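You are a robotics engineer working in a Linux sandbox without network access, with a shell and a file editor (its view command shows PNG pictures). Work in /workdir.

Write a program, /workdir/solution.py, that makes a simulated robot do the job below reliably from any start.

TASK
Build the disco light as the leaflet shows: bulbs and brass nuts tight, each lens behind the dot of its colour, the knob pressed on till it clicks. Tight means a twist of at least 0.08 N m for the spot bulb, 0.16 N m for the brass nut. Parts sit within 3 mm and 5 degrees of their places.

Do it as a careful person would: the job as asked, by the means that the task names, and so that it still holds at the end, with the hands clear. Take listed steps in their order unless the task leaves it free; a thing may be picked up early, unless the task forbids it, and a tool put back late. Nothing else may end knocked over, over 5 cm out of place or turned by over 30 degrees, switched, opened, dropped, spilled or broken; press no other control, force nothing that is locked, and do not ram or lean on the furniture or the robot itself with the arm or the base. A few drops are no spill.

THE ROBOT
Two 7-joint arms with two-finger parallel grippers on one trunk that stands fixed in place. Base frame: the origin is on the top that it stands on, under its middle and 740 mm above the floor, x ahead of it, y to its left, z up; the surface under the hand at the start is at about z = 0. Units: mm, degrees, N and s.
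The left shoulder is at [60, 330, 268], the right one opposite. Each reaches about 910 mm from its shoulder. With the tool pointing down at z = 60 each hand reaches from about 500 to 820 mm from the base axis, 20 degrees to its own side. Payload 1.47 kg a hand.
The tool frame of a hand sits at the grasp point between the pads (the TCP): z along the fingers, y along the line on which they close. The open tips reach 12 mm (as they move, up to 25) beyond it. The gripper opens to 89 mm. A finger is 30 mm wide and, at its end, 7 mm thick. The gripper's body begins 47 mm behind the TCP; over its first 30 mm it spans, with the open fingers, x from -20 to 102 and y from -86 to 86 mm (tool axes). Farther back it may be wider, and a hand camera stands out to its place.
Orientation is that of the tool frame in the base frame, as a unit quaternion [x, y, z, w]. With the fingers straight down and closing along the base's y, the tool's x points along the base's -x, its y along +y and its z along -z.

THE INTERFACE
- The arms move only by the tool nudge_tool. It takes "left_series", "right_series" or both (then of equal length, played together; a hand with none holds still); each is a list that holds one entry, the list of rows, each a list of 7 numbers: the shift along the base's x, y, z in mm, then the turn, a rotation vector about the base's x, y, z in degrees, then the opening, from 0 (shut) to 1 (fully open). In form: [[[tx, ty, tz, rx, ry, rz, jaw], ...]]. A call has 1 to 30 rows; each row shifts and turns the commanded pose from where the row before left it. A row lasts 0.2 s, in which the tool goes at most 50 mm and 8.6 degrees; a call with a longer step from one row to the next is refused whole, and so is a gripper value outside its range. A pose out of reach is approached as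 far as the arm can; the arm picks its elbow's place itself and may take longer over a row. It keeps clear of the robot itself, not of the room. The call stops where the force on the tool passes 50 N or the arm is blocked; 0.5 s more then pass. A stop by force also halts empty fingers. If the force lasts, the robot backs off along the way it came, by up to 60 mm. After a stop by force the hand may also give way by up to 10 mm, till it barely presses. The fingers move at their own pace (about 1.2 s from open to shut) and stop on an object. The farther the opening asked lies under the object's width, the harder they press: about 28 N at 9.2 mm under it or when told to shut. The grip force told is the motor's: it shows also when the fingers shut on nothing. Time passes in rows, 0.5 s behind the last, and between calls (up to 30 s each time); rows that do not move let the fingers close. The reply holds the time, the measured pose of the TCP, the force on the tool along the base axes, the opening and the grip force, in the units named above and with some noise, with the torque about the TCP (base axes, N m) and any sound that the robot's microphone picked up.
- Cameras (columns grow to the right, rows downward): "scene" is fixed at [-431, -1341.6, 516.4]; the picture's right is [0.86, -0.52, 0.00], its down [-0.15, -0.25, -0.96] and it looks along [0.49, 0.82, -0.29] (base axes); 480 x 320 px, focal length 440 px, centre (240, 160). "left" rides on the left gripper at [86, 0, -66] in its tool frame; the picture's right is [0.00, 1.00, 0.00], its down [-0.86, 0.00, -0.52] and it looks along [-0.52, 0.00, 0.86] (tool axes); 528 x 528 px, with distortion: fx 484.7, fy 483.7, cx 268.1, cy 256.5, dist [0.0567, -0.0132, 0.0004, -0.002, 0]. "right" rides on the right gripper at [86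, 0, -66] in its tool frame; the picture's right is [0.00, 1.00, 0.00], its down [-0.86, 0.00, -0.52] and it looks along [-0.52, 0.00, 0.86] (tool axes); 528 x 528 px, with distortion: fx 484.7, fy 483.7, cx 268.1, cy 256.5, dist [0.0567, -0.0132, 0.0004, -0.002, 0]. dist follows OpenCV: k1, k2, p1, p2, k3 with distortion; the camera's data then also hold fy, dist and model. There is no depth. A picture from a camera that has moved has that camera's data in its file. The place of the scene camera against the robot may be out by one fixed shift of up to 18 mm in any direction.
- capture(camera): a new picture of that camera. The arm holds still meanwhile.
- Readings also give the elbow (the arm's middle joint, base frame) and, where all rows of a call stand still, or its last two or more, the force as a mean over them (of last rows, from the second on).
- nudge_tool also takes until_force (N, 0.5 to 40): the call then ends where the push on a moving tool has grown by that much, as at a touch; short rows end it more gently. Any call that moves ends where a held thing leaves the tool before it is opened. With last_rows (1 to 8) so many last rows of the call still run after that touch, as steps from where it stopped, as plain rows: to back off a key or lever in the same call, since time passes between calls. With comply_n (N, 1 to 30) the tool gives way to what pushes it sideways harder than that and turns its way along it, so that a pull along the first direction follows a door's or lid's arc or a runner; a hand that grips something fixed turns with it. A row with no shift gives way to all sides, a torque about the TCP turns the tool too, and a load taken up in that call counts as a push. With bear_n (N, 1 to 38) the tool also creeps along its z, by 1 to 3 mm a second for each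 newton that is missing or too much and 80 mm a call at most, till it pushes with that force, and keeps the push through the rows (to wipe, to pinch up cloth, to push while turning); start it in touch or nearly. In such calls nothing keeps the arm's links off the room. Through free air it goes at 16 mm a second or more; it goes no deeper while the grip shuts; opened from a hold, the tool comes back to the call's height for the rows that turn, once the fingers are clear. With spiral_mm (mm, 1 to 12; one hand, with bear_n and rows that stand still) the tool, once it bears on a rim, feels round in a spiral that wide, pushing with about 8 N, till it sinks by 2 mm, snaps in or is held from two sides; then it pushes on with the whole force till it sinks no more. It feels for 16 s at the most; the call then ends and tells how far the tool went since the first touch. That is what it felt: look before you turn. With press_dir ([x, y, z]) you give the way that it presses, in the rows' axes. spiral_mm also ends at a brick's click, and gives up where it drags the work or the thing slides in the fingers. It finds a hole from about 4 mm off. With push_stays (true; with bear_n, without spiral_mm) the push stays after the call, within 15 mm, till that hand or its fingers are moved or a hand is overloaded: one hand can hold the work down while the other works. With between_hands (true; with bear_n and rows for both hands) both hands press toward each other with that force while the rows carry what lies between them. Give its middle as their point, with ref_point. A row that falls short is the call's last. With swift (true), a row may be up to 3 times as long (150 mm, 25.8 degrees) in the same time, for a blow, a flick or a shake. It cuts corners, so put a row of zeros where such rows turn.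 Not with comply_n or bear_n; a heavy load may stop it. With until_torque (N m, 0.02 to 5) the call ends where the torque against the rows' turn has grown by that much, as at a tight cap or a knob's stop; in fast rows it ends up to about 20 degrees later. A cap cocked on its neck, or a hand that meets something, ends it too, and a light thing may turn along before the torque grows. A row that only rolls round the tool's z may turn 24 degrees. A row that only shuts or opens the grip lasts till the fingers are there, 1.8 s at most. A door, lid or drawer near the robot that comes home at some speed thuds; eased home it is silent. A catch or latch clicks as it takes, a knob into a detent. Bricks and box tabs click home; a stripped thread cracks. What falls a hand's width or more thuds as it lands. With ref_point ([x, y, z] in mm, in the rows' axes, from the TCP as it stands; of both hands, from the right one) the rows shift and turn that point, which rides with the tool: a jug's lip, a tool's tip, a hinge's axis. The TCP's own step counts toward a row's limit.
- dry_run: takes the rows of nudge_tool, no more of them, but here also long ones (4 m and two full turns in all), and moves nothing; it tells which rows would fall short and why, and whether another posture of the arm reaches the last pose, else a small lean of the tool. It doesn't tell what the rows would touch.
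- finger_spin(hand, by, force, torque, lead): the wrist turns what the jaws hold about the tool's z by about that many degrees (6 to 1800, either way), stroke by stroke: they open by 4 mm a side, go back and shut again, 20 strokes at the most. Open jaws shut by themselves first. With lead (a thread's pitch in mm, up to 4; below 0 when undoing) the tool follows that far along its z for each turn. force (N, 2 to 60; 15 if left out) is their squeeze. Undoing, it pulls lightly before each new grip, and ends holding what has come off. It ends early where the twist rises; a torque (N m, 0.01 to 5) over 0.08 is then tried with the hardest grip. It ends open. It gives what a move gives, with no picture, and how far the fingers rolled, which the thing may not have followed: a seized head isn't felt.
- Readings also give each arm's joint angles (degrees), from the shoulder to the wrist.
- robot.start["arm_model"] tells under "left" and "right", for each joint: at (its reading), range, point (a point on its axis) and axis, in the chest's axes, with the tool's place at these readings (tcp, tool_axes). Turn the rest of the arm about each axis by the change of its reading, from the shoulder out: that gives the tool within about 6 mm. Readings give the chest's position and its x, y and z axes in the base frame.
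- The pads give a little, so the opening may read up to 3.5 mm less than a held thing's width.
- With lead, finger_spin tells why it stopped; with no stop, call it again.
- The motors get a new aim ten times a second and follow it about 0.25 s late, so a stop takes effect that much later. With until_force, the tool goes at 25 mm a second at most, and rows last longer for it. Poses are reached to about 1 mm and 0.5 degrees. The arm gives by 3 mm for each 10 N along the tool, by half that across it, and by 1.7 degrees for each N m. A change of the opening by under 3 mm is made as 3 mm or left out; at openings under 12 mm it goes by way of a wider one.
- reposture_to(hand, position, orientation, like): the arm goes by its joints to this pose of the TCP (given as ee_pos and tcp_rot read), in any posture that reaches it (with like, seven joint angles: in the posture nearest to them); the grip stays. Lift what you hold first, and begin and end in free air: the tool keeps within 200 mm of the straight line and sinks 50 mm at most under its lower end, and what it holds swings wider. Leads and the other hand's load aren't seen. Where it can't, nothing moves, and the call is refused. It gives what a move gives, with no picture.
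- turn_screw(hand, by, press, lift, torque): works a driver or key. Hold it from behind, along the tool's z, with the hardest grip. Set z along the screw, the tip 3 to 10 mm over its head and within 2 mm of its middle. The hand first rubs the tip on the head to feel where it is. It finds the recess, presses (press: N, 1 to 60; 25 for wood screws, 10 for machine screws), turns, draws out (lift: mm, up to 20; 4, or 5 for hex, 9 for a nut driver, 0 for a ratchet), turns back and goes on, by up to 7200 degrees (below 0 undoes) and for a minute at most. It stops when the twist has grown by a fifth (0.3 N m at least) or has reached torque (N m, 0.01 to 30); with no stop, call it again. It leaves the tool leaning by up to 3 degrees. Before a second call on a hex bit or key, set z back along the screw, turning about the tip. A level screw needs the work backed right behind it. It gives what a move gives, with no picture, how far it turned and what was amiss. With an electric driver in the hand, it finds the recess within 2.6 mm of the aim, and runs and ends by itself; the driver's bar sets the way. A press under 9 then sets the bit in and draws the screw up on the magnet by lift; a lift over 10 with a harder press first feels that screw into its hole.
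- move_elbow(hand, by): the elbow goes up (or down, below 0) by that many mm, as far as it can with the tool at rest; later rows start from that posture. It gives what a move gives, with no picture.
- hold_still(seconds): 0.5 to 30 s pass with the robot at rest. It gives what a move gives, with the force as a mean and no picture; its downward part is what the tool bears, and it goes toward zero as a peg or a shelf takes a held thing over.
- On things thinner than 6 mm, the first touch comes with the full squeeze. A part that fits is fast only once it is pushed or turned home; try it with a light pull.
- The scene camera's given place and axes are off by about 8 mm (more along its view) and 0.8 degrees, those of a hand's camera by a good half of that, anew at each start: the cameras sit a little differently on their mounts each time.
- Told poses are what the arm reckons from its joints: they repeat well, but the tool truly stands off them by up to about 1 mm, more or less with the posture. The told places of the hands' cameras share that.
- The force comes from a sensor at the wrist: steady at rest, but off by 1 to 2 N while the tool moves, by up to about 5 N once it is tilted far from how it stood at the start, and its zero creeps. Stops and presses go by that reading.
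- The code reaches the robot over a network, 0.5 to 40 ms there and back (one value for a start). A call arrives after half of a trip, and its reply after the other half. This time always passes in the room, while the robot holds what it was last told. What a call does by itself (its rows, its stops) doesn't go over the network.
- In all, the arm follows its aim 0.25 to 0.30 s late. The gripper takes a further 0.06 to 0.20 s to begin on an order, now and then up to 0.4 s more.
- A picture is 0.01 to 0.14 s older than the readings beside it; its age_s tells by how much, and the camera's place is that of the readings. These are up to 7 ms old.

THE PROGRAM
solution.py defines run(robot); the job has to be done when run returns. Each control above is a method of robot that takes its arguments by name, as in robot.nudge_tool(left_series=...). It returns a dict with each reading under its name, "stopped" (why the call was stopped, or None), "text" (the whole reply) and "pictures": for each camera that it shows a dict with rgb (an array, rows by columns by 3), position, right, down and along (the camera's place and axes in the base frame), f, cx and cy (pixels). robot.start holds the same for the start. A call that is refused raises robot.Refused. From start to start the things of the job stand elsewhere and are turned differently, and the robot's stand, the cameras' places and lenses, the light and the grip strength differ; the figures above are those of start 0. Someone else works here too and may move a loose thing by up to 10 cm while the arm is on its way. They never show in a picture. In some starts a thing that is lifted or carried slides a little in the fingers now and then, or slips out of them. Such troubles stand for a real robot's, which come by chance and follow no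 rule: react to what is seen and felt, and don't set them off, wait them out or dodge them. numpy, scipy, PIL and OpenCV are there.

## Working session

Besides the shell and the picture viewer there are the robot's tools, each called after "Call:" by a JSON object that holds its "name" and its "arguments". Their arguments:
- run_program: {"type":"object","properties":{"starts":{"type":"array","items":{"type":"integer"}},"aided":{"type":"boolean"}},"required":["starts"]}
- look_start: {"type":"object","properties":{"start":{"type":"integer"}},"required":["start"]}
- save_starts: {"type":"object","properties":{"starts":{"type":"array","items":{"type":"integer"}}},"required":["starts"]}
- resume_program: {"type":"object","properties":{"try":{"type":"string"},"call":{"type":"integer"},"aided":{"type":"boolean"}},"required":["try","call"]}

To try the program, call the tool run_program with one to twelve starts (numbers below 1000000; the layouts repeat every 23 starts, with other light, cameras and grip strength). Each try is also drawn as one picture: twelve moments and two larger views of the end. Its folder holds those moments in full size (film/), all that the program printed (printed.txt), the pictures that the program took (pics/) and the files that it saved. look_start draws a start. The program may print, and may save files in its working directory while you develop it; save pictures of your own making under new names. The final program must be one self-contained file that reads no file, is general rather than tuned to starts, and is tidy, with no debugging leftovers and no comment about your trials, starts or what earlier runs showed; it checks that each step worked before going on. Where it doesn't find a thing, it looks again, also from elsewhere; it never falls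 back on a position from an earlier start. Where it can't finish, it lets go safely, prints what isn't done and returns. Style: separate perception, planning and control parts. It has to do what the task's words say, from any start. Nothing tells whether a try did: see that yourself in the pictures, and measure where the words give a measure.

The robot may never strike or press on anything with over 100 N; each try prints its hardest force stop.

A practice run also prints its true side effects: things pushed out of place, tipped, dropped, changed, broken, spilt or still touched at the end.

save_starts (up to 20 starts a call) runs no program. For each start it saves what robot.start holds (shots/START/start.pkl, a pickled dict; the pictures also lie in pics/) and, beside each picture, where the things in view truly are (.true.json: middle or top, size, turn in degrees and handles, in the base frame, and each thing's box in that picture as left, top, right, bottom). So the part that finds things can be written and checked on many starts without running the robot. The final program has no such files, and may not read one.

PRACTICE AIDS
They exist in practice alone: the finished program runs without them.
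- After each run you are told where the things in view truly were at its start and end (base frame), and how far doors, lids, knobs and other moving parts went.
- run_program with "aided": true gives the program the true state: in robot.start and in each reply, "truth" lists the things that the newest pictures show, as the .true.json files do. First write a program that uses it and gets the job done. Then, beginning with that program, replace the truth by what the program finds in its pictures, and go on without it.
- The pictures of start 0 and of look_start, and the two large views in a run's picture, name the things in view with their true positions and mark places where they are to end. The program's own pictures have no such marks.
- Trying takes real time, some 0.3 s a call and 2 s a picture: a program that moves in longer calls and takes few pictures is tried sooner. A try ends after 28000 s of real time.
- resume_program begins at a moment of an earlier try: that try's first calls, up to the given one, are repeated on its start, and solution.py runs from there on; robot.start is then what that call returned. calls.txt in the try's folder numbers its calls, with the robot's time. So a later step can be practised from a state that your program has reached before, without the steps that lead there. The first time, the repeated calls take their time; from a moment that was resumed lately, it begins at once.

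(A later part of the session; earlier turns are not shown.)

```bash
cd /workdir && cat src/d_kin.py
```

```text
# ======================================================================================
# Planning
# ======================================================================================


class Kinematics:
    """One arm's joints, from the robot's own arm model. Postures keep the elbow on top."""

    JOINT_MARGIN = np.array([10, 25, 10, 0.8, 10, 10, 12])
    STRAIGHTEST_ELBOW = 28.0

    def __init__(self, model, chest):
        self.reading = np.array(model['at'], float)
        self.range = np.array(model['range'], float)
        self.points = np.array(model['point'], float) + chest
        self.axes = np.array(model['axis'], float)
        self.axes /= np.linalg.norm(self.axes, axis=1, keepdims=True)
        self.tool = Pose(np.array(model['tcp']) + chest,
                         Rotation.from_matrix(np.array(model['tool_axes']).T).as_matrix())

    def chain(self, joints):
        """The tool's pose, and a point and the direction of each joint axis."""
        moved, points, axes = Pose(np.zeros(3)), [], []
        for point, axis, angle in zip(self.points, self.axes, joints - self.reading):
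            points.append(moved(point))
            axes.append(moved.axes @ axis)
            about = turn(axis * angle)
            moved = moved * Pose(point - about @ point, about)
        return moved * self.tool, np.array(points), np.array(axes)

    def tool_pose(self, joints):
        return self.chain(joints)[0]

    def posture(self, pose):
        """Joint angles that reach the pose with room to spare, or None."""
        swing = bearing(pose([0, 0, -245]) - self.points[0]) * np.sign(self.axes[0, 2])
        joints = np.array([swing, -10, 0, 125, 0, 70, 0], float)
        wrong = self.tool_pose(joints).axes.T @ pose.axes
        roll = np.degrees(np.arctan2(wrong[1, 0] - wrong[0, 1], wrong[0, 0] + wrong[1, 1]))
        joints[6] = roll * np.sign(self.axes[6] @ self.tool.axes[:, 2])
        for _ in range(30):
            tool, points, axes = self.chain(joints)
            error = np.r_[(pose.place - tool.place) / 300, np.radians(turn_vector(pose.axes @ tool.axes.T))]
            jacobian = np.r_[np.cross(axes, tool.place - points).T / 300, axes.T]
            inverse = jacobian.T @ np.linalg.inv(jacobian @ jacobian.T + 1e-4 * np.eye(6))
            untwist = -np.radians(joints) * (0, 0, 0.7, 0, 0.2, 0, 0)
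            step = np.degrees(inverse @ (error - jacobian @ untwist) + untwist)
            joints += step * min(1.0, 25 / max(np.abs(step).max(), 1e-9))
            if np.abs(step).max() < 0.1:
                break
        joints[6] = wrapped(joints[6])
        inside = np.minimum(joints - self.range[:, 0], self.range[:, 1] - joints) > self.JOINT_MARGIN
        if np.abs(error).max() < 3e-3 and inside.all() and joints[3] > self.STRAIGHTEST_ELBOW:
            return joints
        return None


# ---- Where to look from ----

ABOVE_ALL = 400.0  # a height at which the hands pass over everything on the bench
LEFT_PARKED = Pose(LEFT_COLUMN + yawed(10) @ (180, 0, 430), tool_axes(190))
RIGHT_PARKED = Pose(COLUMN + yawed(-85) @ (330, 0, ABOVE_ALL), tool_axes(95))


def camera_pose(target, distance, heading, steepness):
    """Tool pose whose camera looks at target along heading, that steeply downward."""
    axes = tool_axes(heading, 58.92 - steepness)
    eye = np.asarray(target, float) - distance * axes @ CAMERA_MOUNT.axes[:, 2]
    return Pose(eye - axes @ CAMERA_MOUNT.place, axes)


def survey_poses(shift=0):
    """Poses whose pictures together cover the bench within reach."""
    near = [(swing + shift, 250, 500, 72) for swing in (-85, -50, -15, 20, 55, 90)]
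    far = [(swing + shift, 520, 500, 86) for swing in (65, 35, 5, -25, -55)]
    return [camera_pose(COLUMN + yawed(swing) @ (radius, 0, 0), distance, swing + 180, steepness)
            for swing, radius, distance, steepness in near + far]


def over(spot, height, roll=0):
    """Fingers down over the spot, or as near to it as the arm comfortably gets."""
    swing = bearing(spot - COLUMN)
    radius = np.clip(flat_distance(spot, COLUMN), 250, 570)
    return Pose(COLUMN + yawed(swing) @ (radius, 0, height), tool_axes(swing + 180 + roll))


def look_round(spot):
    """Poses whose pictures show the bench round the spot."""
    swing, radius = bearing(spot - COLUMN), np.clip(flat_distance(spot, COLUMN), 250, 520)
    steepness = np.interp(radius, (250, 520), (72, 86))
    return [camera_pose(COLUMN + yawed(each) @ (radius, 0, 0), 500, each + 180, steepness)
            for each in np.clip((swing - 10, swing + 10), -95, np.interp(radius, (250, 520), (90, 65)))]


def calibration_poses(case):
    return ([over(case((along, 0, 0)), 320, roll) for along, roll in ((-80, -110), (80, 0), (-40, 110))]
            + [over(case.place, 215, roll) for roll in (120, 40, -40, -120)])


# ---- Keeping clear ----

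@dataclass
class Solid:
    """A box with these half sizes, widened by a radius round its z: an obstacle."""
    pose: Pose
    half: tuple
    radius: float = 0.0

    def distance(self, points):
        x, y, cap = (np.abs((points - self.pose.place) @ self.pose.axes) - self.half).T
        side = np.hypot(np.maximum(x, 0), np.maximum(y, 0)) + np.minimum(np.maximum(x, y), 0) - self.radius
        return np.hypot(np.maximum(side, 0), np.maximum(cap, 0)) + np.minimum(np.maximum(side, cap), 0)


def pillar(place, radius, top, bottom=-50.0):
    return Solid(Pose((*place[:2], (top + bottom) / 2)), (0, 0, (top - bottom) / 2), radius)


BENCH_AND_ROBOT = [
    Solid(Pose((0, 0, -100)), (2000, 2000, 100)),
    pillar((0, 0), 50, 80), Solid(Pose((-30, 0, 90)), (96, 29, 12)),
    Solid(Pose((-22, 0, 100), turn((0, -13, 0))) * Pose((0, 0, 350)), (24, 17, 350), 12),
    pillar(COLUMN, 62, 330, 160),
    Solid(Pose(LEFT_COLUMN + 400 * UP, yawed(LEFT_PARKED.yaw)), (0, 62, 200), 75),
    pillar(LEFT_PARKED.place, 115, 700, LEFT_PARKED.place[2] - 25),
    *(pillar(column, radius, top) for column in (COLUMN, LEFT_COLUMN) for radius, top in ((48, 160), (65, 14)))]


def part_solids(part):
    solids = []
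    for piece in part.kind.shape.pieces:
        middle, half = (piece.max(axis=0) + piece.min(axis=0)) / 2, np.ptp(piece, axis=0) / 2
        radius = half[0] * (part.kind is not PLATE)
        solids.append(Solid(part.pose * Pose(middle), half - (radius, radius, 0), radius))
    return solids


def obstacles(bench, but=None):
    """Everything that the working hand has to keep clear of."""
    solids = BENCH_AND_ROBOT + [pillar(hole, 36, 26) for hole in bench.bulb_holes]
    if bench.leaflet:
        solids.append(Solid(bench.leaflet * Pose((0, 0, 0), turn((-27, 0, 0))) * Pose((0, 48, 150)), (214, 52, 152)))
    if bench.case:
        solids.append(Solid(bench.case, (155, 65, CASE_TOP)))
        solids += [pillar(bench.case((x, LAMP_Y, 0)), 23, 64) for x in LAMP_X]
        solids += [pillar(bench.case((x, LAMP_Y, 0)), radius, top)
                   for x in POST_X for radius, top in ((6, 129), (3, 147))]
        solids += [solid for part in bench.loose + bench.fitted_parts() if part is not but
                   for solid in part_solids(part)]
    return solids


def surface(pieces, spacing):
    """Points about that far apart on the faces of convex pieces."""
    points = []
    for piece in pieces:
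        for a, b, c in piece[ConvexHull(piece).simplices]:
            count = int(max(np.linalg.norm([a - b, b - c, c - a], axis=1)) / spacing) + 1
            u, v = np.dstack(np.meshgrid(*[np.linspace(0, 1, count + 1)] * 2)).reshape(-1, 2).T
            points.append((a + np.outer(u, b - a) + np.outer(v, c - a))[u + v < 1.001])
    points = np.vstack(points)
    _, kept = np.unique(np.round(points / spacing), axis=0, return_index=True)
    return np.vstack([points[kept], *(piece for piece in pieces if len(piece) <= 12)])


@lru_cache(maxsize=None)
def hand_surface(opening):
    return np.vstack([surface(finger_pieces(opening), 6), surface(BODY_PIECES, 14)])


@lru_cache(maxsize=None)
def part_surface(kind):
    return surface(kind.shape.pieces, 8)


def tool_points(opening, held=None):
    """The surface of the hand and of the part that it holds, in the tool's frame."""
    hand = hand_surface(round(opening))
    return np.vstack([hand, held.pose(part_surface(held.kind))]) if held else hand


def clearances(solids, points, poses):
    """How near the points of the tool come to each solid over these poses."""
    placed = np.vstack([pose(points) for pose in poses])
    return np.array([solid.distance(placed).min() for solid in solids])


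def backed(pose, distance):
    return pose.changed((0, 0, -distance, 0, 0, 0))


def detours(start, goal):
    """Poses high over the bench by way of which the hand may get round something."""
    swings = [bearing(end.place - COLUMN) for end in (start, goal)]
    rolls = [wrapped(end.yaw - swing) for end, swing in zip((start, goal), swings)] + [-80, 80]
    for height, radius, share, roll in itertools.product((280, ABOVE_ALL), (210, 300), (0.5, 0.9, 0.1), rolls):
        swing = swings[0] + share * (swings[1] - swings[0])
        yield Pose(COLUMN + yawed(swing) @ (radius, 0, height), tool_axes(swing + 180 + roll))


def route(kinematics, start, joints, goal, points, solids):
    """The lowest clear way by the joints, from behind start to behind goal: pairs of pose and posture."""
    room = np.minimum(25, np.minimum(*(clearances(solids, points, [end]) for end in (start, goal))) - 3)

    def is_free(*poses):
        return (clearances(solids, points, poses) > room).all()

    def is_open(first, last):
        postures = np.linspace(first[1], last[1], int(np.abs(last[1] - first[1]).max() / 3) + 4)[1:-1]
        return is_free(*map(kinematics.tool_pose, postures))

    def stages(poses):
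        return [(pose, posture) for pose in poses if (posture := kinematics.posture(pose)) is not None]

    def behind(end):
        return stages(itertools.takewhile(is_free, (backed(end, rise) for rise in range(40, 241, 40))))

    firsts, lasts = [(start, joints)] + behind(start), stages([goal]) + behind(goal)
    for i, j in sorted(np.ndindex(len(firsts), len(lasts)), key=lambda pair: sum(pair) + max(pair)):
        if is_open(firsts[i], lasts[j]):
            return [firsts[i], lasts[j]]
    for via in stages(filter(is_free, detours(start, goal))):
        first, last = (next((end for end in ends if is_open(end, via)), None) for ends in (firsts, lasts))
        if first and last:
            return [first, via, last]
    return None


# ---- Grasps ----

FINGER_GAP = 7.0  # between an open finger and the part
HOVER = 85.0  # how far back the hand looks and travels
SPIN_START, SPIN_STROKE = -80.0, 170.0  # the wrist's angles while it screws


def grip_frame(kind, lean=0.0, offset=0.0):
    """The tool in the frame of the part that it holds. A leaning hand grips with its pads' low corners."""
    along = np.clip(0.6 * lean, -11, 11)
    axes = tool_axes(0, lean)
    height = kind.grip + (15 - abs(along)) * abs(np.sin(np.radians(lean)))
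    return Pose((offset, 0, height) - axes @ (along, 0, tip_depth(kind.width)), axes)


def press_frame(kind, lean):
    """The tool in the frame of a part on whose top its shut finger tips stand."""
    axes = tool_axes(0, lean)
    return Pose(kind.size[2] * UP - axes @ (14 * np.sign(lean), 0, tip_depth(0)), axes)


@dataclass
class Grasp:
    """A way to bring a part to a seat. The turns are those of the grip round the part's axis."""
    part: Part
    lean: float
    frame: Pose
    pick_turn: float
    place_turn: float
    cost: float

    def at_part(self):
        return self.part.pose * spun(self.pick_turn) * self.frame

    def at_seat(self, case, seat, held):
        return case * seat.pose(seat.kind.seated) * spun(self.place_turn) * held.pose.inverse()


def pick_rise(kind):
    """How far the hand goes straight down onto a part, and straight up with it."""
    return max(kind.size[2] - kind.grip + 8, 30)


def place_rise(kind):
    return kind.entry - kind.seated + 8


def station_cost(kinematics, solids, kind, low, rise, screwing=False):
    """How awkward it is to come down to this pose of the tool; None if it cannot be done."""
    poses = [low, low.raised(rise), backed(low.raised(rise), HOVER)]
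    if screwing:
        poses += [low.changed((0, 0, kind.seated - kind.home, 0, 0, roll)) for roll in np.linspace(0, SPIN_STROKE, 8)]
    postures = []
    for pose in poses[:4] + poses[4:][-1:]:
        postures.append(kinematics.posture(pose))
        if postures[-1] is None:
            return None
    if screwing and postures[0][6] > 0:
        return None
    opening = kind.width + 2 * (9.0 if screwing else FINGER_GAP)
    near = [solid for solid in solids if solid.distance(low.place[None])[0] < 300]
    room = clearances(near, hand_surface(opening), poses)
    if room.min() < 1.0:
        return None
    wrist = abs(postures[0][6] - SPIN_START * screwing)
    folded = max(max(posture[3] for posture in postures) - 175, 0)
    return float((np.maximum(14 - room, 0) ** 2).sum() / 10 + (wrist / 50) ** 2 + folded ** 2)


def best_turns(kinematics, solids, kind, pose, frame, rise, screwing=False):
    """(cost, turn) for the turns at which the hand can hold a part that stands at the pose."""
    costs = [(station_cost(kinematics, solids, kind, pose * spun(angle) * frame, rise, screwing), angle)
             for angle in kind.turns]
    return sorted(each for each in costs if each[0] is not None)


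def grasps(bench, kinematics, seat):
    """Ways to bring a loose part to the seat, the easiest first."""
    kind, found = seat.kind, []
    for lean, offset in itertools.product(kind.leans, kind.offsets):
        base = (0.4 * abs(lean) + 20 * (kind is BULB and lean != 0)) + 0.2 * abs(offset)
        if found and base > min(grasp.cost for grasp in found):
            continue
        frame = grip_frame(kind, lean, offset)
        places = best_turns(kinematics, obstacles(bench), kind, bench.case * seat.pose(kind.seated),
                            frame, place_rise(kind), screwing=kind is BULB and not lean)
        for part in [part for part in bench.loose if part.kind is kind and places]:
            picks = best_turns(kinematics, obstacles(bench, but=part), kind, part.pose, frame, pick_rise(kind))
            found += [Grasp(part, lean, frame, pick, place, base + pick_cost + place_cost)
                      for pick_cost, pick in picks[:3] for place_cost, place in places[:2]]
    return sorted(found, key=lambda grasp: grasp.cost)


def choose_grasp(bench, kinematics, start, joints, seat):
    """The easiest grasp that has clear ways to the part and on to the seat, or None."""
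    kind = seat.kind
    for grasp in grasps(bench, kinematics, seat)[:12]:
        held = Part(kind, grasp.frame.inverse())
        over_part = backed(grasp.at_part().raised(pick_rise(kind)), HOVER)
        over_seat = backed(grasp.at_seat(bench.case, seat, held).raised(place_rise(kind)), HOVER)
        if (route(kinematics, start, joints, over_part, tool_points(kind.width + 2 * FINGER_GAP), obstacles(bench))
                and route(kinematics, over_part, kinematics.posture(over_part), over_seat,
                          tool_points(kind.width, held), obstacles(bench, but=grasp.part))):
            return grasp
    return None


def screwing_pose(bench, kinematics, seat):
    """The tool's pose, in the case's frame, in which it begins to screw down the part on this seat."""
    kind, frame = seat.kind, grip_frame(seat.kind)
    turns = best_turns(kinematics, obstacles(bench), kind, bench.case * seat.pose(kind.seated), frame,
                       pick_rise(kind), screwing=True)
    return seat.pose(kind.seated) * spun(turns[0][1]) * frame if turns else None
```

```bash
cd /workdir && cat src/e_control.py src/f_job.py; cat dev_log.py; cat build.py; cat t6.py
```

```text
# ======================================================================================
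# Control
# ======================================================================================


class Arm:
    """Moves one arm and its fingers, and keeps what the robot last told of them."""

    def __init__(self, robot, hand):
        self.robot, self.hand = robot, hand
        self.reply = robot.start
        self.kinematics = Kinematics(robot.start['arm_model'][hand], np.array(robot.start['chest position']))
        self.aim = self.pose
        self.opening = FULL_OPENING
        self.sounds = ''

    def reading(self, name):
        return self.reply[f'{self.hand}_{name}']

    @property
    def pose(self):
        return Pose(self.reading('ee_pos'), Rotation.from_quat(self.reading('tcp_rot')).as_matrix())

    @property
    def joints(self):
        return np.array(self.reading('joint angles'), float)

    @property
    def width(self):
        return float(self.reading('gripper_width'))

    def _take(self, reply, aim=None):
        """Keep a reply. Rows count from the commanded pose, which the readings only scatter round."""
        self.reply = reply
        self.sounds += str(reply.get('heard') or '')
        if aim is None or reply['stopped'] or np.linalg.norm(aim.place - self.pose.place) > 6:
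            self.aim = self.pose
        else:
            self.aim = between(aim, self.pose, 0.3)
        return not reply['stopped']

    def _rows(self, rows, aim, **options):
        series = [[[*map(float, row), self.opening / FULL_OPENING] for row in rows]]
        return self._take(self.robot.nudge_tool(**{f'{self.hand}_series': series}, **options), aim)

    def move(self, target, step=30.0, **options):
        """Go straight to the target; False if something stopped the tool on the way."""
        start = self.aim
        whole = np.r_[target.place - start.place, turn_vector(target.axes @ start.axes.T)]
        if np.abs(whole).max() < 0.25:
            return True
        count = int(max(np.linalg.norm(whole[:3]) / step, np.linalg.norm(whole[3:]) / 7)) + 1
        for done in range(0, count, 30):
            rows = min(30, count - done)
            if not self._rows([whole / count] * rows, between(start, target, (done + rows) / count), **options):
                return False
        return True

    def feel(self, target, force, step=3.0):
        """Go toward the target until the push has grown by force; True at a touch."""
        return not self.move(target, step, until_force=force)

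    def grip(self, opening):
        self.opening = float(np.clip(opening, 0, FULL_OPENING))
        self._rows([np.zeros(6)], self.aim)

    def press(self, force):
        self._rows([np.zeros(6)] * 15, None, bear_n=force, press_dir=[0, 0, -1])

    def seek_hole(self):
        """Press down what the fingers hold and feel round with it till it sinks."""
        self._rows([np.zeros(6)] * 5, None, bear_n=10, spiral_mm=3, press_dir=[0, 0, -1])

    def swing(self, goal, joints):
        """Go by the joints, in short legs; False if the robot refuses or is stopped."""
        postures = np.linspace(self.joints, joints, int(abs(joints[0] - self.joints[0]) / 50) + 2)[1:]
        for pose, posture in zip([*map(self.kinematics.tool_pose, postures[:-1]), goal], postures):
            try:
                reply = self.robot.reposture_to(
                    hand=self.hand, position=pose.place.tolist(), like=posture.tolist(),
                    orientation=Rotation.from_matrix(pose.axes).as_quat().tolist())
            except self.robot.Refused:
                return False
            if not self._take(reply, pose):
                return False
        return True

    def spin(self, degrees, torque, pitch):
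        """Screw what stands between the fingers; gives how far they rolled and whether it came tight."""
        self._take(self.robot.finger_spin(hand=self.hand, by=degrees, force=15, torque=torque, lead=pitch))
        self.opening = self.width
        return self.reply.get('fingers rolled', 0), 'rose to the torque' in str(self.reply['stopped'])

    def picture(self):
        return self.robot.capture(camera=self.hand)['pictures'][self.hand]


# ======================================================================================
# The job
# ======================================================================================

SQUEEZE = 11.0  # how far under a part's width the fingers are sent
TOUCH = 5.0


class Setback(Exception):
    """A step did not work out."""


def need(success, trouble):
    if not success:
        raise Setback(trouble)


class Builder:
    """Does the leaflet's steps with the right arm; the left one only gets out of the way."""

    def __init__(self, robot):
        self.arm, self.left_arm = Arm(robot, 'right'), Arm(robot, 'left')
        self.camera, self.bench = Camera(), Bench()
        self.seats = []
        self.held = None  # the part in the fingers, with its pose in the tool's frame

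    # ---- Getting about and looking ----

    def travel(self, goal):
        arm = self.arm
        way = route(arm.kinematics, arm.aim, arm.joints, goal, tool_points(arm.width, self.held), obstacles(self.bench))
        need(way, 'there is no clear way')
        need(arm.move(way[0][0]) and all(arm.swing(*stage) for stage in way[1:]) and arm.move(goal),
             'the arm was stopped on its way')

    def look(self):
        return View(self.arm.picture(), self.arm.pose.place, self.arm.width, self.camera)

    def look_from(self, poses):
        views = []
        for pose in poses:
            self.travel(pose)
            views.append(self.look())
        return views

    def make_room(self):
        for arm in (self.arm, self.left_arm):
            need(arm.move(Pose((*arm.aim.place[:2], ABOVE_ALL), arm.aim.axes)), 'a hand could not rise')
        need(self.left_arm.swing(LEFT_PARKED, self.left_arm.kinematics.posture(LEFT_PARKED)),
             'the left arm could not draw in')

    def get_to_know_the_bench(self):
        bench = self.bench
        views = self.look_from(survey_poses())
        self.camera.learn_colour(views)
        need(bench.find_bare_case(views), 'the case is not to be seen')
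        views += self.look_from(calibration_poses(bench.case))
        bench.case, support = calibrate(self.camera, views, BARE_CASE, bench.case)
        need(support > SURE, 'the case does not look as it should')
        need(bench.find_leaflet(views), 'the leaflet is not to be seen')
        self.seats = seats_in_order(bench.dot_colours(views))
        missing = bench.take_stock(views, [seat.kind for seat in self.seats])
        need(not missing, 'not found: ' + ', '.join(kind.name for kind in missing))

    # ---- Fetching a part ----

    def plan(self, seat):
        grasp = choose_grasp(self.bench, self.arm.kinematics, self.arm.aim, self.arm.joints, seat)
        need(grasp, f'the {seat.kind.name} cannot be reached')
        return grasp

    def look_for(self, part):
        """Find a part that is not where it was: from above, then from all round."""
        bench, spot = self.bench, part.pose.place
        views = self.look_from(look_round(spot))
        if not bench.find_again(views, part, 160):
            need(bench.find_again(self.look_from(survey_poses(7)), part, 2 * SPAN), f'the {part.kind.name} is gone')

    def pick(self, grasp):
        """Take the part; False if it had been moved or the fingers missed it."""
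        arm, bench, part, kind = self.arm, self.bench, grasp.part, grasp.part.kind
        rise = pick_rise(kind)
        arm.grip(kind.width + 2 * FINGER_GAP)
        self.travel(backed(grasp.at_part().raised(rise), HOVER))
        if not bench.track_part([self.look()], part):
            return False
        need(arm.move(grasp.at_part().raised(rise)), 'the hand was stopped')
        taken = bench.track_part([self.look()], part) and not arm.feel(grasp.at_part(), TOUCH, step=5)
        if taken:
            arm.grip(kind.width - SQUEEZE)
            taken = abs(arm.width - kind.width) < 3
        if taken:
            place = (arm.pose.inverse() * part.pose).place * (1, 0, 1)
            self.held = Part(kind, Pose(place, grasp.frame.axes.T))
            bench.loose.remove(part)
            self.look()
        else:
            arm.grip(kind.width + 2 * FINGER_GAP)
        self.withdraw(rise)
        return taken

    def withdraw(self, rise):
        above = self.arm.aim.raised(rise)
        need(self.arm.move(above) and self.arm.move(backed(above, HOVER)), 'the hand was stopped')

    # ---- Fitting it ----

    def put_on(self, seat, grasp):
        arm, bench, kind = self.arm, self.bench, seat.kind

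        def tool_at(height):
            return grasp.at_seat(bench.case, seat, self.held).raised(height - kind.seated)

        clear = kind.entry + 8
        self.travel(backed(tool_at(clear), HOVER))
        views = [self.look()]
        need(arm.move(tool_at(clear)), 'the hand was stopped')
        views.append(self.look())
        bench.track_case(views[1:], [(arm.pose * self.held.pose)(piece) for piece in kind.shape.pieces])
        for _ in range(3):
            arm.move(tool_at(kind.entry + 3))
            arm.feel(tool_at(kind.seated - 4), TOUCH, step=2)
            if (arm.pose * self.held.pose).place[2] > kind.seated + kind.slack:
                arm.seek_hole()
            if (arm.pose * self.held.pose).place[2] < kind.seated + kind.slack:
                return
            arm.move(arm.aim.raised(kind.entry + 3 - (arm.pose * self.held.pose).place[2]))
        raise Setback(f'the {kind.name} does not go on')

    def let_go(self, seat):
        self.arm.grip(seat.kind.width + 2 * FINGER_GAP)
        self.held = None
        self.look()
        self.withdraw(place_rise(seat.kind))

    def press_knob(self, seat, grasp):
        arm = self.arm
        top = self.bench.case * seat.pose(KNOB.seated) * spun(grasp.place_turn) * press_frame(KNOB, grasp.lean)
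        arm.grip(0)
        arm.move(top.raised(8))
        arm.feel(top.raised(-8), TOUCH, step=2)
        for force in (20, 30):
            if 'snap' not in arm.sounds:
                arm.press(force)
        self.withdraw(20)
        need('snap' in arm.sounds, 'the knob did not click')

    def screw_down(self, seat):
        arm, kind = self.arm, seat.kind
        rolled, due = 0.0, 360 * (kind.seated - kind.home) / kind.pitch
        for _ in range(4):
            more, tight = arm.spin(1800, kind.torque, kind.pitch)
            rolled += more
            if tight:
                break
        self.held = None
        self.withdraw(pick_rise(kind))
        need(tight and rolled > 0.7 * due, f'the {kind.name} did not come tight')

    def fit_part(self, seat):
        arm, bench, kind = self.arm, self.bench, seat.kind
        for _ in range(4):
            grasp = self.plan(seat)
            if self.pick(grasp):
                break
            self.look_for(grasp.part)
        need(self.held, f'the {kind.name} could not be taken')
        self.look()
        self.put_on(seat, grasp)
        if kind is not BULB or grasp.lean:
            self.let_go(seat)
            if kind.torque:
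                start = screwing_pose(bench, arm.kinematics, seat)
                need(start, f'the {kind.name} cannot be turned')
                above = (bench.case * start).raised(pick_rise(kind))
                self.travel(backed(above, HOVER))
                arm.move(above)
                self.look()
                need(not arm.feel(bench.case * start, TOUCH, step=5), 'the fingers met something')
        if kind.torque:
            self.screw_down(seat)
        if kind is KNOB:
            self.press_knob(seat, grasp)
        bench.fitted[seat] = seat.pose(kind.home)
        self.look()

    def build(self):
        self.make_room()
        self.get_to_know_the_bench()
        for seat in self.seats:
            self.fit_part(seat)
        self.travel(RIGHT_PARKED)


def run(robot):
    try:
        Builder(robot).build()
    except Setback as setback:
        print('Not done:', setback)


# ---- dev logging ----
import pickle, time, traceback, sys
np.set_printoptions(precision=2,suppress=True,linewidth=200)
LOG=[]; CALLS=[]; BUILDER=[None]
TRUE_NAME={'knob':'speed knob','bulb':'spot bulb','barrel':'lamp barrel','nut':'brass nut'}
def _stack():
    return '>'.join(f.name for f in traceback.extract_stack() if f.filename==__file__ and f.name not in('_fit_part','fit_part','_init','need','run','_run','build','_stack','_watch','call','_rows','_look','<genexpr>','<listcomp>','picture'))
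class Spy:
    def __init__(s,r): s.r=r; s.start=r.start; s.Refused=r.Refused; s.n=0; s.truth=None
    def __getattr__(s,name):
        def call(**kw):
            try: rep=getattr(s.r,name)(**kw)
            except s.r.Refused as e:
                s.n+=1; CALLS.append(f'{s.n} {name} {_stack()} REFUSED {e} {kw}'); print(CALLS[-1][:400]); raise
            s.n+=1
            if name=='capture':
                s.truth=rep.get('truth'); CALLS.append(f'{s.n} capture {_stack()}')
            else:
                h='left' if kw.get('hand')=='left' or 'left_series' in kw else 'right'
                ex={k:v for k,v in rep.items() if k in('heard','fingers rolled','strokes')}
                CALLS.append(f"{s.n} t={rep['t']} {name[:5]} {_stack()} p={rep[h+'_ee_pos']} F={rep[h+'_ft_force']} w={rep[h+'_gripper_width']} g={rep[h+'_grasp_force']} q={np.round(rep[h+'_joint angles']).astype(int).tolist()} {ex or ''} {rep['stopped'] or ''}")
                if (rep['stopped'] and 'changed by as much' not in rep['stopped'] and 'rose to the torque' not in rep['stopped'] and 'it sank and bears' not in rep['stopped']) or (rep.get('heard') and rep.get('heard')!='snap'): print('!',CALLS[-1])
            return rep
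        return call
_look0=Builder.look
def _look(self):
    v=_look0(self); b=self.bench; BUILDER[0]=self
    P=lambda p: None if p is None else (p.place,p.axes)
    v.n=self.arm.robot.n
    LOG.append(dict(n=v.n,tag=_stack(),p=self.arm.pose.place,R=self.arm.pose.axes,w=self.arm.width,truth=self.arm.robot.truth,mount=P(self.camera.mount),colour=self.camera.bench_colour,
        holes=b.bulb_holes,case=P(b.case),leaflet=P(b.leaflet),held=self.held and (self.held.kind.name,P(self.held.pose)),loose=[(p.kind.name,P(p.pose)) for p in b.loose],fitted=[(s.kind.name,s.x,s.y,P(p)) for s,p in b.fitted.items()]))
    _watch(self,v)
    return v
_SEEN=set()
def _watch(self,v):
    T=self.arm.robot.truth or []; b=self.bench
    def near(part,pose):
        c=pose((0,0,part.kind.size[2]/2)); ts=[t for t in T if t['name']==TRUE_NAME.get(part.kind.name,part.kind.name)]
        return c,min(ts,key=lambda t:np.linalg.norm(np.array(t['centre'])-c),default=None)
    if self.held:
        pose=self.arm.pose*self.held.pose; c,t=near(self.held,pose)
        if t:
            d=self.arm.pose.axes.T@(np.array(t['centre'])-c)
            CALLS.append(f'     held off {d} tilt {t["tilt"]} vs {pose.tilt:.0f}')
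            if np.abs(d).max()>2.2 or abs(t['tilt']-pose.tilt)>2.5: print(f'   HELD call {v.n} {_stack()} off {d} tilt {t["tilt"]} vs {pose.tilt:.0f}')
    if b.case and b.leaflet:
        for t in T:
            if t['name']=='disco light case':
                d=np.array(t['centre'])[:2]-b.case.place[:2]
                if np.abs(d).max()>2.5: print(f'   CASE off {d} call {v.n}')
    for t in T:
        key=(t['name'],*[round(x/8) for x in t['centre']])
        if not _SEEN or not b.loose: continue
        if t['name'] in [TRUE_NAME.get(p.kind.name,p.kind.name) for p in b.loose] and key not in _SEEN:
            _SEEN.add(key)
            known=b.loose+b.fitted_parts()+([Part(self.held.kind,self.arm.pose*self.held.pose)] if self.held else [])
            dist=min(np.linalg.norm(p.pose((0,0,p.kind.size[2]/2))-t['centre']) for p in known if TRUE_NAME.get(p.kind.name,p.kind.name)==t['name'])
            if dist>6 and t['centre'][2]<55: print(f'   ASTRAY {t["name"]} {t["centre"]} tilt {t["tilt"]} by {dist:.0f} call {v.n} {_stack()}')
    _SEEN.add(0)
Builder.look=_look
_fit0=Builder.fit_part
def _fit_part(self,seat):
    print(f'-- {seat.kind.name} x={seat.x} call {self.arm.robot.n} t={self.arm.reply["t"]} cpu={time.process_time():.0f}')
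    return _fit0(self,seat)
Builder.fit_part=_fit_part
_plan0=Builder.plan
def _plan(self,seat):
    g=_plan0(self,seat); print(f'   plan {g.part.pose.place[:2]} lean {g.lean} cost {g.cost:.0f}'); return g
Builder.plan=_plan
_init0=Setback.__init__
def _init(self,*a):
    _init0(self,*a); print('   SETBACK',a,_stack(),'call',BUILDER[0] and BUILDER[0].arm.robot.n)
Setback.__init__=_init
_run=run
def run(robot):
    try: _run(Spy(robot))
    finally:
        pickle.dump(LOG,open('log.pkl','wb')); open('spy.txt','w').write('\n'.join(CALLS)+'\n')
import sys,glob
parts=sorted(glob.glob('src/*.py'))+sys.argv[1:]
open('solution.py','w').write(''.join(open(p).read() for p in parts))
exec(open('dev.py').read())
# planning check over all layouts, from the true places
import json
NAMES={'speed knob':KNOB,'brass nut':NUT,'spot bulb':BULB,'lamp barrel':BARREL,'front plate':PLATE,**{c+' lens':LENSES[c] for c in LENS_COLOURS}}
def things(s):
    T={}
    for k in (s,s+23):
        for f in glob.glob(f'shots/{k}/pics/*.true.json'):
            for t in json.load(open(f))['things']: T[t['name'],round(t['centre'][0]/10),round(t['centre'][1]/10)]=t
    return list(T.values())
def world(s):
    st=pickle.load(open(f'shots/{s}/start.pkl','rb')); K=Kinematics(st['arm_model']['right'],np.array(st['chest position']))
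    b=Bench()
    for t in things(s):
        p=Pose([*t['centre'][:2],0],yawed(t['yaw']))
        if 'case' in t['name']: b.case=p
        elif t['name']=='leaflet': b.leaflet=p*Pose([0,-96,0])
        elif t['name'] in NAMES:
            k=NAMES[t['name']]; b.loose.append(Part(k,Pose(p.place+(0,0,k.pattern.floor),p.axes if k is PLATE else None)))
    b.bulb_holes=[p.pose.place for p in b.loose if p.kind is BULB]
    return b,K
if __name__=='__main__':
  for s in map(int,sys.argv[1:]):
    b,K=world(s); out=[]; t0=time.time()
    for seat in seats_in_order(LENS_COLOURS):
        if not any(p.kind is seat.kind for p in b.loose): out.append(seat.kind.name[:4]+':?')
        else:
            G=grasps(b,K,seat)
            if not G: out.append(seat.kind.name[:4]+':NONE'); b.loose.remove([p for p in b.loose if p.kind is seat.kind][0])
            else:
                g=G[0]; b.loose.remove(g.part)
                out.append(f"{seat.kind.name[:4]}:{g.cost:.0f}"+(f"/{g.lean:.0f}" if g.lean else '')+(f"@{g.frame.place[0]:.0f}" if seat.kind is PLATE else ''))
        if seat.kind.torque and screwing_pose(b,K,seat) is None: out[-1]+='!NOSPIN'
        b.fitted[seat]=seat.pose(seat.kind.home)
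    print(s,' '.join(out),f'{time.time()-t0:.0f}s',flush=True)
```

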